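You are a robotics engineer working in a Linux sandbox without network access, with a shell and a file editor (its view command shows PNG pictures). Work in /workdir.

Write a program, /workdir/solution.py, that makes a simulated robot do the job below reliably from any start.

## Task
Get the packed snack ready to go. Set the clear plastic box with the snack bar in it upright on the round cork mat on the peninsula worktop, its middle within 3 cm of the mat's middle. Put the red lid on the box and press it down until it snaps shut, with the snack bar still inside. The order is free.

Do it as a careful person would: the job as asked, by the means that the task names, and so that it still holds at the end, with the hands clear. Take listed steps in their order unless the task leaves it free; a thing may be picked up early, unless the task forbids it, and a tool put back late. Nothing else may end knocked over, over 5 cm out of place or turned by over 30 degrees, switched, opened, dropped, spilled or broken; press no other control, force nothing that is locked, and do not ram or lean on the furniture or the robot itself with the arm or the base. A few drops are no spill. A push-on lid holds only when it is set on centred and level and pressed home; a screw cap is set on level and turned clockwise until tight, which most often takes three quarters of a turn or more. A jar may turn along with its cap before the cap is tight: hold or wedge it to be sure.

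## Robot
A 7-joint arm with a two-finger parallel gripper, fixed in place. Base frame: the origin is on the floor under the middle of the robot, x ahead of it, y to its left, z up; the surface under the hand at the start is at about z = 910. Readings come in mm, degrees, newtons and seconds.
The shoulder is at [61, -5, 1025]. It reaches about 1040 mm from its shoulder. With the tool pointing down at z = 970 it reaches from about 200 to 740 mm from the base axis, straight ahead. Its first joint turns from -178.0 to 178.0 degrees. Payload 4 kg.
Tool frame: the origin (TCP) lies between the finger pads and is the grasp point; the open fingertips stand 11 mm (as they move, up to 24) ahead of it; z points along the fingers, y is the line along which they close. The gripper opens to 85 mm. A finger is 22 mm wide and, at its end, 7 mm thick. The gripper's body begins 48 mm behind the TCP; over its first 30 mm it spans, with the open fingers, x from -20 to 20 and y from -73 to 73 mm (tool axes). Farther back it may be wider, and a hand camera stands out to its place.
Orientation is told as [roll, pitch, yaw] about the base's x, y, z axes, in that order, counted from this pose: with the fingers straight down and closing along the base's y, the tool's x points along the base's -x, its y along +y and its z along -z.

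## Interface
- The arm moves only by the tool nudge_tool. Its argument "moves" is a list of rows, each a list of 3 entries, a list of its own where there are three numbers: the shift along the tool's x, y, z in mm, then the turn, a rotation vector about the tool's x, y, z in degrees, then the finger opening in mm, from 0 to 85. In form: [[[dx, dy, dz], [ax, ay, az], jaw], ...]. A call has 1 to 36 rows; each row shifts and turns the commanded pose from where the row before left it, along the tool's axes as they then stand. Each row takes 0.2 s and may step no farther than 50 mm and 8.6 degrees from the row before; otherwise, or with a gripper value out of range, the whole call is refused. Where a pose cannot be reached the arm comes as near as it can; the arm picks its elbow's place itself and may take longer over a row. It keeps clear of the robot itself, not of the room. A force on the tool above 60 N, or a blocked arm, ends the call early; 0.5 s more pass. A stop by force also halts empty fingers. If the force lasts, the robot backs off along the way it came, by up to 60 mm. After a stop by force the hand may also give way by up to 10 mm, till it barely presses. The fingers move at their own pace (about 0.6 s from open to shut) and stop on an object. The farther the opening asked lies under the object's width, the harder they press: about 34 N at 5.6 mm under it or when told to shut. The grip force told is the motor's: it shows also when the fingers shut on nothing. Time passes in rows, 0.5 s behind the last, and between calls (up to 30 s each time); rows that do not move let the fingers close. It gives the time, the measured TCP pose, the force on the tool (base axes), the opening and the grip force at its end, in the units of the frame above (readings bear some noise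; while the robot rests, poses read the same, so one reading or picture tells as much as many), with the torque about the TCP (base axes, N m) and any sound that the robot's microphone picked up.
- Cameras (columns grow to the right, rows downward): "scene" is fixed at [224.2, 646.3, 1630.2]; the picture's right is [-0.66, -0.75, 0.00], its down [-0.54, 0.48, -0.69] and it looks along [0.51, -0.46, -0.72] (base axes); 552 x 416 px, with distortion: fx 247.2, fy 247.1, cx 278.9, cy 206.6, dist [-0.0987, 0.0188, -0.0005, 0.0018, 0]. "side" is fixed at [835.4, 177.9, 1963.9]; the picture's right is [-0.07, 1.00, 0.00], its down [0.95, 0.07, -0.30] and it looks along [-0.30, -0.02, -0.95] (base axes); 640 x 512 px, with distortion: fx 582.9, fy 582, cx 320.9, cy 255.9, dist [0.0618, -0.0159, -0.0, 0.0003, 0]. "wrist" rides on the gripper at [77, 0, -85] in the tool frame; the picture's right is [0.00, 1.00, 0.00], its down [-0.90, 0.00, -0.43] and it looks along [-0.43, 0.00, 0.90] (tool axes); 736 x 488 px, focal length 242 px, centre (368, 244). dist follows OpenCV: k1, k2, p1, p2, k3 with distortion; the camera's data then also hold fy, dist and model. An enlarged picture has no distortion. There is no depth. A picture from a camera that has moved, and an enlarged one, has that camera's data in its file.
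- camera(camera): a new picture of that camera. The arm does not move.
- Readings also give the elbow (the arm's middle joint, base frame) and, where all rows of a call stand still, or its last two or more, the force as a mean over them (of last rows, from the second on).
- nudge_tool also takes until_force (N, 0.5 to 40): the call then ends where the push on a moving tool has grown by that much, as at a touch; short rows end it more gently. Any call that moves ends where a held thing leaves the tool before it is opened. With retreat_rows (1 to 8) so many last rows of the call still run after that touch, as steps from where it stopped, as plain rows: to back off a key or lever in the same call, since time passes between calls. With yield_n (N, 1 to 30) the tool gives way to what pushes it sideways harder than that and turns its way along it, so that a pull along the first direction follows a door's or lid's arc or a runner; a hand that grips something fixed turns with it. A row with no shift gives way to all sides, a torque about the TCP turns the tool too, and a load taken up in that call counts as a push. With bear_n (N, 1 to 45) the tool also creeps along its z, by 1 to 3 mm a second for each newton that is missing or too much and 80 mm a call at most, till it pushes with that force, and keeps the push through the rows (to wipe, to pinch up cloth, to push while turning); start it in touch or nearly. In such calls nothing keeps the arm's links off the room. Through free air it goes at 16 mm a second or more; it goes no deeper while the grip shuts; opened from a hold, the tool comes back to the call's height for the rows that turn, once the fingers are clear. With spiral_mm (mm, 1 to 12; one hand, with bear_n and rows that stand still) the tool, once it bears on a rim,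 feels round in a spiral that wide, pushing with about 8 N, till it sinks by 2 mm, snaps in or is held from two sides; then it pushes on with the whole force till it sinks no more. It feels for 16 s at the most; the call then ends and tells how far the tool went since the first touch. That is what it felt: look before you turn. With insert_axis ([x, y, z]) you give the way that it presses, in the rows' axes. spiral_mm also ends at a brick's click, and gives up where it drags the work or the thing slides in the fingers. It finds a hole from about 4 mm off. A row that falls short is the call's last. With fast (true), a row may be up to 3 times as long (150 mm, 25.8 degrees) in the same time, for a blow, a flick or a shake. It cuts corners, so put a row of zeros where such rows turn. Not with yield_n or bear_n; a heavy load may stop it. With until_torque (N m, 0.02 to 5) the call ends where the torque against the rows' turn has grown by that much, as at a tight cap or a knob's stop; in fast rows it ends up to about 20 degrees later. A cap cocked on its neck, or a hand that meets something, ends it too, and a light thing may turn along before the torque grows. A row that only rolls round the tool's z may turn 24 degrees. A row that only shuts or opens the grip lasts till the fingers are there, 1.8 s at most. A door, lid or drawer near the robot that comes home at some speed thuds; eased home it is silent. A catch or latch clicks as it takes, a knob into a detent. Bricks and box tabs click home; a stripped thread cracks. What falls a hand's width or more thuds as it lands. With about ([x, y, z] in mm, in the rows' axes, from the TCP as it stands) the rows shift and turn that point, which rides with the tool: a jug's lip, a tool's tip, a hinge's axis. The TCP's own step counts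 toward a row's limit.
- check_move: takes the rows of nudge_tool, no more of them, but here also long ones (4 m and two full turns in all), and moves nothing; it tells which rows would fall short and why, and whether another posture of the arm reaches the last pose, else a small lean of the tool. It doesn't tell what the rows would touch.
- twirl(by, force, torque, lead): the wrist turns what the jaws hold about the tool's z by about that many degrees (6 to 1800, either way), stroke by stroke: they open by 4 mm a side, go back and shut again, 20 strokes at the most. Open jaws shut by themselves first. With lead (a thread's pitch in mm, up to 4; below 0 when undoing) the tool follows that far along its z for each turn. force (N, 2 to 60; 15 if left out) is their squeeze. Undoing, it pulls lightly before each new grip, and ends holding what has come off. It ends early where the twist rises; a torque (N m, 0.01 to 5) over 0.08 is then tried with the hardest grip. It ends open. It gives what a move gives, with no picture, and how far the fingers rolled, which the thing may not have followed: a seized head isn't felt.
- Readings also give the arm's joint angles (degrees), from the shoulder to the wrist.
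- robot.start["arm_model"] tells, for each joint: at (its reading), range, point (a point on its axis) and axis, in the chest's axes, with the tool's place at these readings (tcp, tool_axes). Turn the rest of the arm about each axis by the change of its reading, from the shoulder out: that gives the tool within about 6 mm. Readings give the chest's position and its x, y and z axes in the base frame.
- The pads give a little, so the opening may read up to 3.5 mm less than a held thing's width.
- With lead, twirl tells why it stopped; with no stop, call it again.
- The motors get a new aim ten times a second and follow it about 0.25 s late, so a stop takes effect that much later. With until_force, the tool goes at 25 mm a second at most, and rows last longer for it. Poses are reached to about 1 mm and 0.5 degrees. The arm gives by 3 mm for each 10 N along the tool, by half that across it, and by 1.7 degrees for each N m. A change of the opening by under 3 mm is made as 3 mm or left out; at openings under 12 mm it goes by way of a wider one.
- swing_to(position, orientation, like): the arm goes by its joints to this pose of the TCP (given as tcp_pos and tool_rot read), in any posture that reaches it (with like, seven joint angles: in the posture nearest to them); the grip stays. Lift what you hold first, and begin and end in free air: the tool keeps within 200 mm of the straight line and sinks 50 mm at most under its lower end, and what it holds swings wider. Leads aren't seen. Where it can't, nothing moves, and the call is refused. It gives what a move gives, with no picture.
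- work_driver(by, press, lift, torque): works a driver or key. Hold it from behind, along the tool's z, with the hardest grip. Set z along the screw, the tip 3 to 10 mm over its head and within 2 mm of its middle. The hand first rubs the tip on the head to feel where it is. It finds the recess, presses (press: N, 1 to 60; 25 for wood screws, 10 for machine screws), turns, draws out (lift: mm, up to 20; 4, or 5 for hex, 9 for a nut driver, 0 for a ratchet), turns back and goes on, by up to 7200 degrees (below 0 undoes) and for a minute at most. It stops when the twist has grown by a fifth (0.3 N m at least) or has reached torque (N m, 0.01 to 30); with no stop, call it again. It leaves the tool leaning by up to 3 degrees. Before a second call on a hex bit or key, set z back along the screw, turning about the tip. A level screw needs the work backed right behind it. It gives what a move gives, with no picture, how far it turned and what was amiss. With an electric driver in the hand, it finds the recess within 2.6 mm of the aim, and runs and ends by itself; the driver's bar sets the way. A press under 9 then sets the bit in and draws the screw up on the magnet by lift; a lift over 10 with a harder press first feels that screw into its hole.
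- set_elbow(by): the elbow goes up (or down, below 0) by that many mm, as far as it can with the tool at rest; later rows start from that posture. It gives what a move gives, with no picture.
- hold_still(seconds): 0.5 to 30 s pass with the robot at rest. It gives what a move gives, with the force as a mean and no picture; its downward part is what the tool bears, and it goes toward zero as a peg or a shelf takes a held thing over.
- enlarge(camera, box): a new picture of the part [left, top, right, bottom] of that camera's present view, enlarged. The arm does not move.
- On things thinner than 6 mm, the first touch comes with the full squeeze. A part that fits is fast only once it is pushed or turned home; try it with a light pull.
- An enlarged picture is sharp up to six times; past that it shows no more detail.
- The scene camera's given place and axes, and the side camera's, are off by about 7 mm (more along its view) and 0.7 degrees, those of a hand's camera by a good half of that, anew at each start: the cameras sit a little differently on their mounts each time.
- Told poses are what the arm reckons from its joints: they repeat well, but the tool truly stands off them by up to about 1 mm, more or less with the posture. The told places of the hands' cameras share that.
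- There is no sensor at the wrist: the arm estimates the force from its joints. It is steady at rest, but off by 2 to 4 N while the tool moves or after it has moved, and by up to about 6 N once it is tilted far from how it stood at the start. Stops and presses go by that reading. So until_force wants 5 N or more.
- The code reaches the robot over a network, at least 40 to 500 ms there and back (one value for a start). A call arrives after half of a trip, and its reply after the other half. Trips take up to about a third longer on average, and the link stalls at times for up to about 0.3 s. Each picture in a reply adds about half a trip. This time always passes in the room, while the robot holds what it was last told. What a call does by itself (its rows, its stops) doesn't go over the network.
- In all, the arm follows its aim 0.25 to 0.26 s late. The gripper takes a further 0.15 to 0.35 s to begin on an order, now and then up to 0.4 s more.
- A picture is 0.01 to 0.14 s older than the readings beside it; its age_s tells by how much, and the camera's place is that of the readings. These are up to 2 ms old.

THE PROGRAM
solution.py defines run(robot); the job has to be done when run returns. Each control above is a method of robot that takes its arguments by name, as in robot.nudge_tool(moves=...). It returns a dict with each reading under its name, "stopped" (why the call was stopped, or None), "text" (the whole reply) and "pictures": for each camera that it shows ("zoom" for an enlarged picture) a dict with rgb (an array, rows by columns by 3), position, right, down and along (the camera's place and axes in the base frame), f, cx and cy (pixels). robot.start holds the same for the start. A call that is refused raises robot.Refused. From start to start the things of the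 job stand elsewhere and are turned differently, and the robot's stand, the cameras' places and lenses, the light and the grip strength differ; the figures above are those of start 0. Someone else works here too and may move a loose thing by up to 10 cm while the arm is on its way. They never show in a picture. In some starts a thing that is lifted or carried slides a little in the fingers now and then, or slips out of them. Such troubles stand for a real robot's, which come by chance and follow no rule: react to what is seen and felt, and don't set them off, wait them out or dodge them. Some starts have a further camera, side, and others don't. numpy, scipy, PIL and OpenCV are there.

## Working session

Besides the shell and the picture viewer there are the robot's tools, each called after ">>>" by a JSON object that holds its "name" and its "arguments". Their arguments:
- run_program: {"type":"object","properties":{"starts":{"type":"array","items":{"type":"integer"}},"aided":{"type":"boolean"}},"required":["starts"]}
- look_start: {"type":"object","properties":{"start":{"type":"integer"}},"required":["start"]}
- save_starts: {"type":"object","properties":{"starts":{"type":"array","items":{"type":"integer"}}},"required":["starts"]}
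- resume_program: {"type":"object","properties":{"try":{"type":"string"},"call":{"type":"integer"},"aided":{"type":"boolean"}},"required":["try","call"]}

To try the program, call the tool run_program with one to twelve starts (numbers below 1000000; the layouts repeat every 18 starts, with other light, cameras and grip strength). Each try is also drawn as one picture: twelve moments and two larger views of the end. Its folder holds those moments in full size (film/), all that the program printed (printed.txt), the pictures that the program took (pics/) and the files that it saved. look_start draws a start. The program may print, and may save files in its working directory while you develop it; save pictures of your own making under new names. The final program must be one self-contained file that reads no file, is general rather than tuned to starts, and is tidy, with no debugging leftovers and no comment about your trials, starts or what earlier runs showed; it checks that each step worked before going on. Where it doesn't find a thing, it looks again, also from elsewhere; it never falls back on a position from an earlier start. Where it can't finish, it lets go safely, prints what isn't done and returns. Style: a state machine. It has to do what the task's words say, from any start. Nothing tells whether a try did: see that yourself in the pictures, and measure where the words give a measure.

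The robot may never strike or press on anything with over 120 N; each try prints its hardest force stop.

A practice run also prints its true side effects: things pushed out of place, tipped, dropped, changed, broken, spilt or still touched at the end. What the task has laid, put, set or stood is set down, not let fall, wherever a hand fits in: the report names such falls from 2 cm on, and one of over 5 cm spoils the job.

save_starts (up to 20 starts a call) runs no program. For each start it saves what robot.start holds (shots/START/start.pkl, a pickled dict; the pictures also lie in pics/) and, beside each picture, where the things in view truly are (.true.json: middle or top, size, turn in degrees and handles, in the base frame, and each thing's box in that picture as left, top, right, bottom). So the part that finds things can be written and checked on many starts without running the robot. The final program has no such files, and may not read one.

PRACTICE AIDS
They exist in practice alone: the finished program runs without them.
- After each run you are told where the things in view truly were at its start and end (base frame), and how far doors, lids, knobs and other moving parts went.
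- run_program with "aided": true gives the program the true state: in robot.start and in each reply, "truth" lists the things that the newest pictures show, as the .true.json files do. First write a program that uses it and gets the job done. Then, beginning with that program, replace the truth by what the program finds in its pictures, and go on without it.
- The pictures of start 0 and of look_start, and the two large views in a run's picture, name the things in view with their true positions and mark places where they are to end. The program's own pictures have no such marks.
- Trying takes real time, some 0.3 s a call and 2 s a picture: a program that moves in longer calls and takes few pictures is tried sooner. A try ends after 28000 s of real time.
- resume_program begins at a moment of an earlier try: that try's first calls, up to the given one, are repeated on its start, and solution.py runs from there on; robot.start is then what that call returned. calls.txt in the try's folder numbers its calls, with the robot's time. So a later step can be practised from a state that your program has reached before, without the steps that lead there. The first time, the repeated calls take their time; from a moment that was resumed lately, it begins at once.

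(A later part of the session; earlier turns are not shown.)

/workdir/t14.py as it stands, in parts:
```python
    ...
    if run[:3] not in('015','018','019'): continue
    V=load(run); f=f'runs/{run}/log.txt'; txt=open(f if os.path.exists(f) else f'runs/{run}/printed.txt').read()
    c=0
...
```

```bash
cd /workdir && ls runs/031_start2006/pics | grep png | tr '\n' ' '; python - <<'E'
import cv2,numpy as np,glob
F=sorted(glob.glob('runs/031_start2006/pics/*_wrist.png'))[8:14]
ims=[]
for f in F:
    im=cv2.imread(f)[60:440,120:620].copy(); cv2.putText(im,f[-13:],(5,15),0,0.5,(0,255,0),1); ims.append(im)
cv2.imwrite('o.png',np.vstack([np.hstack(ims[:3]),np.hstack(ims[3:])]))
E
```

```text
000_scene.png 000_side.png 000_wrist.png 004_wrist.png 011_wrist.png 017_wrist.png 020_wrist.png 026_wrist.png 029_wrist.png 031_wrist.png 034_wrist.png 041_wrist.png 044_wrist.png 046_wrist.png 050_wrist.png 059_wrist.png 062_wrist.png 064_wrist.png 067_wrist.png 069_wrist.png 076_wrist.png 078_wrist.png 081_wrist.png 084_wrist.png 089_wrist.png 092_wrist.png 103_wrist.png 
```

View /workdir/o.png

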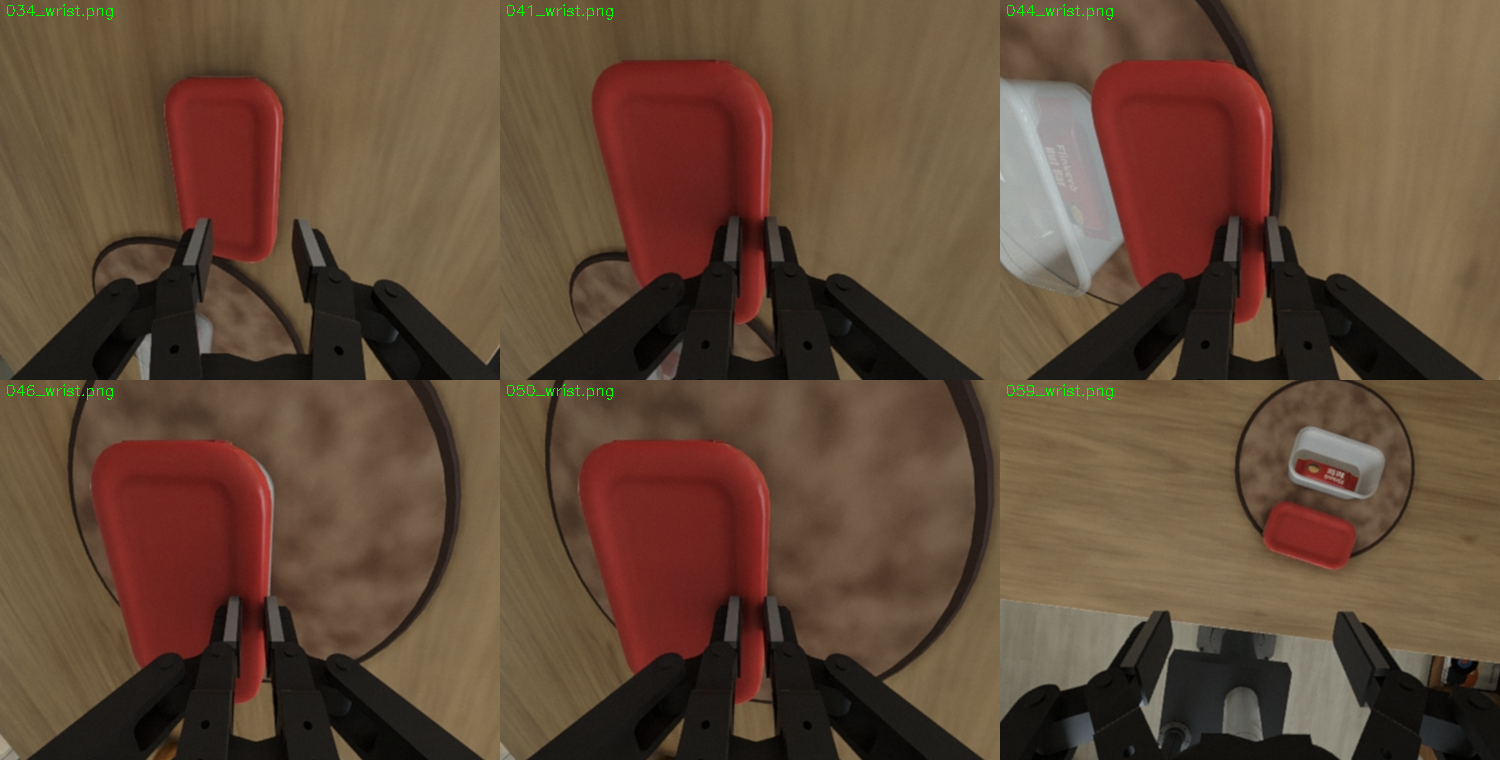

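>>> {"name": "run_program", "arguments": {"starts": [2012,2013,2014,2015,2016,2017,48151,162342,777001,250250,999998,31415]}}

```text
start 2012: the program ran to its end; ended at 135 s after 74 calls; force stops 0; side effects: none; picture: runs/032_start2012/film.png
truly, at the start (base frame, mm): food box middle [510.0, 495.0, 940.0], turned 90.0 degrees; round place mat middle [459.0, 160.0, 913.0], turned -92.0 degrees
truly, at the end (base frame, mm): food box middle [463.0, 156.0, 946.0], turned 112.0 degrees; round place mat middle [459.0, 160.0, 913.0], turned -92.0 degrees; lid middle [463.0, 156.0, 975.0], turned 112.0 degrees; snack bar middle [463.0, 155.0, 930.0], turned 111.0 degrees
bring_lid: the lid is not in the fingers as it should be
Done: the box is shut and stands 5 mm from the mat's middle.

start 2013: the program ran to its end; ended at 103 s after 56 calls; force stops 0; side effects: none; picture: runs/032_start2013/film.png
truly, at the start (base frame, mm): food box middle [613.0, 310.0, 940.0], turned 90.0 degrees; round place mat middle [755.0, -51.0, 913.0], turned 30.0 degrees; snack bar middle [613.0, 310.0, 924.0], turned 90.0 degrees
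truly, at the end (base frame, mm): food box middle [751.0, -46.0, 946.0], turned 85.0 degrees; round place mat middle [755.0, -51.0, 913.0], turned 30.0 degrees; lid middle [751.0, -46.0, 975.0], turned 85.0 degrees; snack bar middle [750.0, -46.0, 930.0], turned 84.0 degrees
Done: the box is shut and stands 6 mm from the mat's middle.

start 2014: the program ran to its end; ended at 92 s after 56 calls; force stops 0; side effects: none; picture: runs/032_start2014/film.png
truly, at the start (base frame, mm): food box middle [510.0, 368.0, 940.0], turned 90.0 degrees; round place mat middle [689.0, 24.0, 913.0], turned 110.0 degrees; snack bar middle [510.0, 368.0, 924.0], turned 90.0 degrees
truly, at the end (base frame, mm): food box middle [694.0, 24.0, 946.0], turned 92.0 degrees; round place mat middle [689.0, 24.0, 913.0], turned 110.0 degrees; lid middle [694.0, 24.0, 975.0], turned 92.0 degrees; snack bar middle [694.0, 24.0, 930.0], turned 92.0 degrees
Done: the box is shut and stands 5 mm from the mat's middle.

start 2015: the program ran to its end; ended at 110 s after 56 calls; force stops 0; side effects: none; picture: runs/032_start2015/film.png
truly, at the start (base frame, mm): food box middle [504.0, 310.0, 940.0], turned 90.0 degrees; round place mat middle [629.0, -1.0, 913.0], turned -7.0 degrees; snack bar middle [504.0, 310.0, 924.0], turned 90.0 degrees; lid middle [504.0, -310.0, 928.0], turned 90.0 degrees
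truly, at the end (base frame, mm): food box middle [625.0, 5.0, 946.0], turned 89.0 degrees; round place mat middle [629.0, -1.0, 913.0], turned -7.0 degrees; lid middle [625.0, 5.0, 975.0], turned 89.0 degrees; snack bar middle [625.0, 4.0, 930.0], turned 89.0 degrees
Done: the box is shut and stands 8 mm from the mat's middle.

start 2016: the program ran to its end; ended at 98 s after 55 calls; force stops 0; side effects: none; picture: runs/032_start2016/film.png
truly, at the start (base frame, mm): food box middle [560.0, 473.0, 940.0], turned 90.0 degrees; round place mat middle [594.0, 120.0, 913.0], turned 141.0 degrees; snack bar middle [560.0, 473.0, 924.0], turned 90.0 degrees
truly, at the end (base frame, mm): food box middle [592.0, 126.0, 946.0], turned 104.0 degrees; round place mat middle [594.0, 120.0, 913.0], turned 141.0 degrees; lid middle [592.0, 126.0, 975.0], turned 104.0 degrees; snack bar middle [591.0, 125.0, 930.0], turned 103.0 degrees
Done: the box is shut and stands 7 mm from the mat's middle.

start 2017: the program ran to its end; ended at 89 s after 56 calls; force stops 0; side effects: none; picture: runs/032_start2017/film.png
truly, at the start (base frame, mm): food box middle [510.0, 396.0, 940.0], turned 90.0 degrees; round place mat middle [673.0, 46.0, 913.0], turned 26.0 degrees; snack bar middle [510.0, 396.0, 924.0], turned 90.0 degrees
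truly, at the end (base frame, mm): food box middle [667.0, 45.0, 946.0], turned 94.0 degrees; round place mat middle [673.0, 46.0, 913.0], turned 26.0 degrees; lid middle [667.0, 45.0, 975.0], turned 94.0 degrees; snack bar middle [674.0, 46.0, 930.0], turned 94.0 degrees
Done: the box is shut and stands 7 mm from the mat's middle.

start 48151: the program ran to its end; ended at 125 s after 75 calls; force stops 0; side effects: none; picture: runs/032_start48151/film.png
truly, at the start (base frame, mm): food box middle [510.0, 396.0, 940.0], turned 90.0 degrees; round place mat middle [673.0, 46.0, 913.0], turned 26.0 degrees; snack bar middle [510.0, 396.0, 924.0], turned 90.0 degrees; apple middle [750.0, 436.0, 943.0], turned 90.0 degrees; lid middle [510.0, -224.0, 928.0], turned 90.0 degrees
truly, at the end (base frame, mm): food box middle [676.0, 58.0, 946.0], turned 96.0 degrees; round place mat middle [673.0, 46.0, 913.0], turned 26.0 degrees; lid middle [676.0, 58.0, 975.0], turned 96.0 degrees; snack bar middle [674.0, 58.0, 930.0], turned 96.0 degrees
bring_lid: the thing slipped out of the fingers
Done: the box is shut and stands 12 mm from the mat's middle.

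start 162342: the program ran to its end; ended at 102 s after 55 calls; force stops 0; side effects: none; picture: runs/032_start162342/film.png
truly, at the start (base frame, mm): food box middle [560.0, 473.0, 940.0], turned 90.0 degrees; round place mat middle [594.0, 120.0, 913.0], turned 141.0 degrees; lid middle [560.0, -147.0, 928.0], turned 90.0 degrees
truly, at the end (base frame, mm): food box middle [599.0, 119.0, 946.0], turned 102.0 degrees; round place mat middle [594.0, 120.0, 913.0], turned 141.0 degrees; lid middle [599.0, 119.0, 975.0], turned 102.0 degrees; snack bar middle [599.0, 118.0, 930.0], turned 102.0 degrees
Done: the box is shut and stands 4 mm from the mat's middle.

start 777001: the program ran to its end; ended at 97 s after 55 calls; force stops 0; side effects: none; picture: runs/032_start777001/film.png
truly, at the start (base frame, mm): food box middle [527.0, 310.0, 940.0], turned 90.0 degrees; round place mat middle [589.0, -34.0, 913.0], turned -123.0 degrees; snack bar middle [527.0, 310.0, 924.0], turned 90.0 degrees; apple middle [767.0, 350.0, 943.0], turned 90.0 degrees
truly, at the end (base frame, mm): food box middle [591.0, -24.0, 946.0], turned 88.0 degrees; round place mat middle [589.0, -34.0, 913.0], turned -123.0 degrees; lid middle [591.0, -24.0, 975.0], turned 88.0 degrees; snack bar middle [591.0, -24.0, 930.0], turned 88.0 degrees
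Done: the box is shut and stands 10 mm from the mat's middle.

start 250250: the program ran to its end; ended at 81 s after 54 calls; force stops 0; side effects: none; picture: runs/032_start250250/film.png
truly, at the start (base frame, mm): food box middle [510.0, 495.0, 940.0], turned 90.0 degrees; round place mat middle [459.0, 160.0, 913.0], turned -92.0 degrees
truly, at the end (base frame, mm): food box middle [466.0, 158.0, 946.0], turned 112.0 degrees; round place mat middle [459.0, 160.0, 913.0], turned -92.0 degrees; lid middle [466.0, 158.0, 975.0], turned 112.0 degrees; snack bar middle [474.0, 160.0, 930.0], turned 111.0 degrees
Done: the box is shut and stands 6 mm from the mat's middle.

start 999998: the program ran to its end; ended at 88 s after 55 calls; force stops 0; side effects: none; picture: runs/032_start999998/film.png
truly, at the start (base frame, mm): food box middle [577.0, 260.0, 940.0], turned 90.0 degrees; round place mat middle [661.0, -80.0, 913.0], turned -119.0 degrees; lid middle [577.0, -360.0, 928.0], turned 90.0 degrees
truly, at the end (base frame, mm): food box middle [666.0, -79.0, 946.0], turned 83.0 degrees; round place mat middle [661.0, -80.0, 913.0], turned -119.0 degrees; lid middle [666.0, -79.0, 975.0], turned 83.0 degrees; snack bar middle [665.0, -79.0, 930.0], turned 83.0 degrees
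Done: the box is shut and stands 4 mm from the mat's middle.

start 31415: the program ran to its end; ended at 92 s after 55 calls; force stops 0; side effects: none; picture: runs/032_start31415/film.png
truly, at the start (base frame, mm): food box middle [560.0, 318.0, 940.0], turned 90.0 degrees; round place mat middle [750.0, -82.0, 913.0], turned 100.0 degrees; snack bar middle [560.0, 318.0, 924.0], turned 90.0 degrees
truly, at the end (base frame, mm): food box middle [750.0, -78.0, 946.0], turned 83.0 degrees; round place mat middle [750.0, -82.0, 913.0], turned 100.0 degrees; lid middle [750.0, -78.0, 975.0], turned 83.0 degrees; snack bar middle [750.0, -78.0, 930.0], turned 83.0 degrees
Done: the box is shut and stands 3 mm from the mat's middle.
```

```bash
cd /workdir && cmp solution.py runs/032_start31415/solution.py && echo same; grep -v '^Done' runs/0{28,30,31,32}_start*/printed.txt | sed 's#runs/##; s#/printed.txt##' | grep -v ':$'; grep -n -i 'truth\|open(\|pickle\|debug\|trial' solution.py; python - <<'E'
import cv2,numpy as np,glob
F=sorted(glob.glob('runs/032_start2012/pics/*_wrist.png'))[8:11]+sorted(glob.glob('runs/030_start904211/pics/*_wrist.png'))[3:5]+sorted(glob.glob('runs/031_start2005/pics/*_wrist.png'))[3:4]
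ims=[]
for f in F:
    im=cv2.imread(f)[60:440,120:620].copy(); cv2.putText(im,f[14:],(5,15),0,0.5,(0,255,0),1); ims.append(im)
cv2.imwrite('o.png',np.vstack([np.hstack(ims[:3]),np.hstack(ims[3:])]))
E
```

```text
same
028_start105:place_box: the box is not in the fingers as it should be
028_start105:place_box: the box is not in the fingers as it should be
028_start105:place_box: the box is not in the fingers as it should be
028_start108:place_box: the box is not in the fingers as it should be
030_start113:pick_lid: the thing slipped out of the fingers
030_start904211:place_box: the box is not in the fingers as it should be
030_start904211:pick_lid: the thing slipped out of the fingers
031_start2001:pick_lid: the thing slipped out of the fingers
031_start2005:place_box: the box is not in the fingers as it should be
031_start2006:seat_lid: the lid does not go into its seat
031_start2011:pick_lid: the thing slipped out of the fingers
031_start2011:pick_lid: the thing slipped out of the fingers
031_start2011:bring_lid: the thing slipped out of the fingers
032_start2012:bring_lid: the lid is not in the fingers as it should be
032_start48151:bring_lid: the thing slipped out of the fingers
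```

View /workdir/o.png

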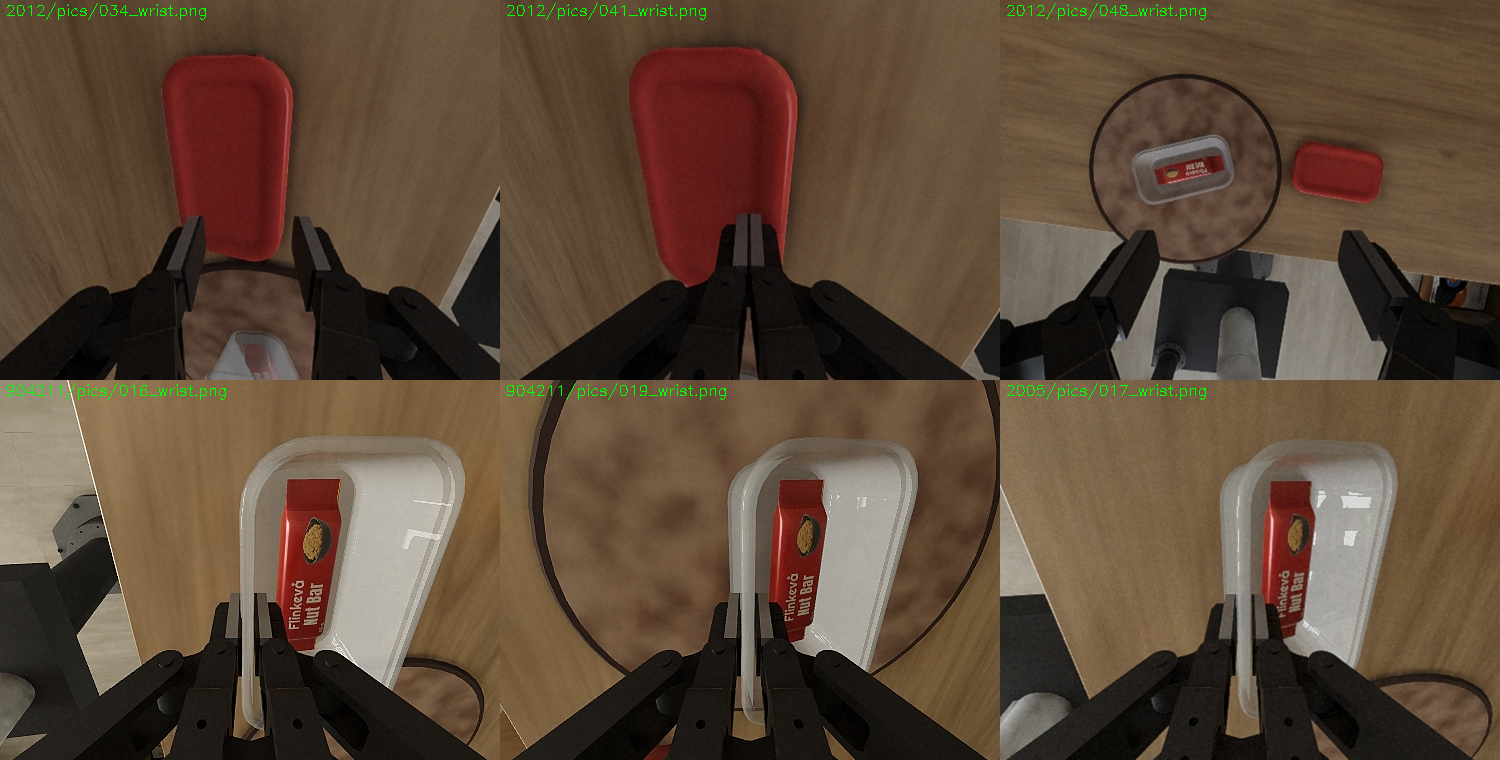

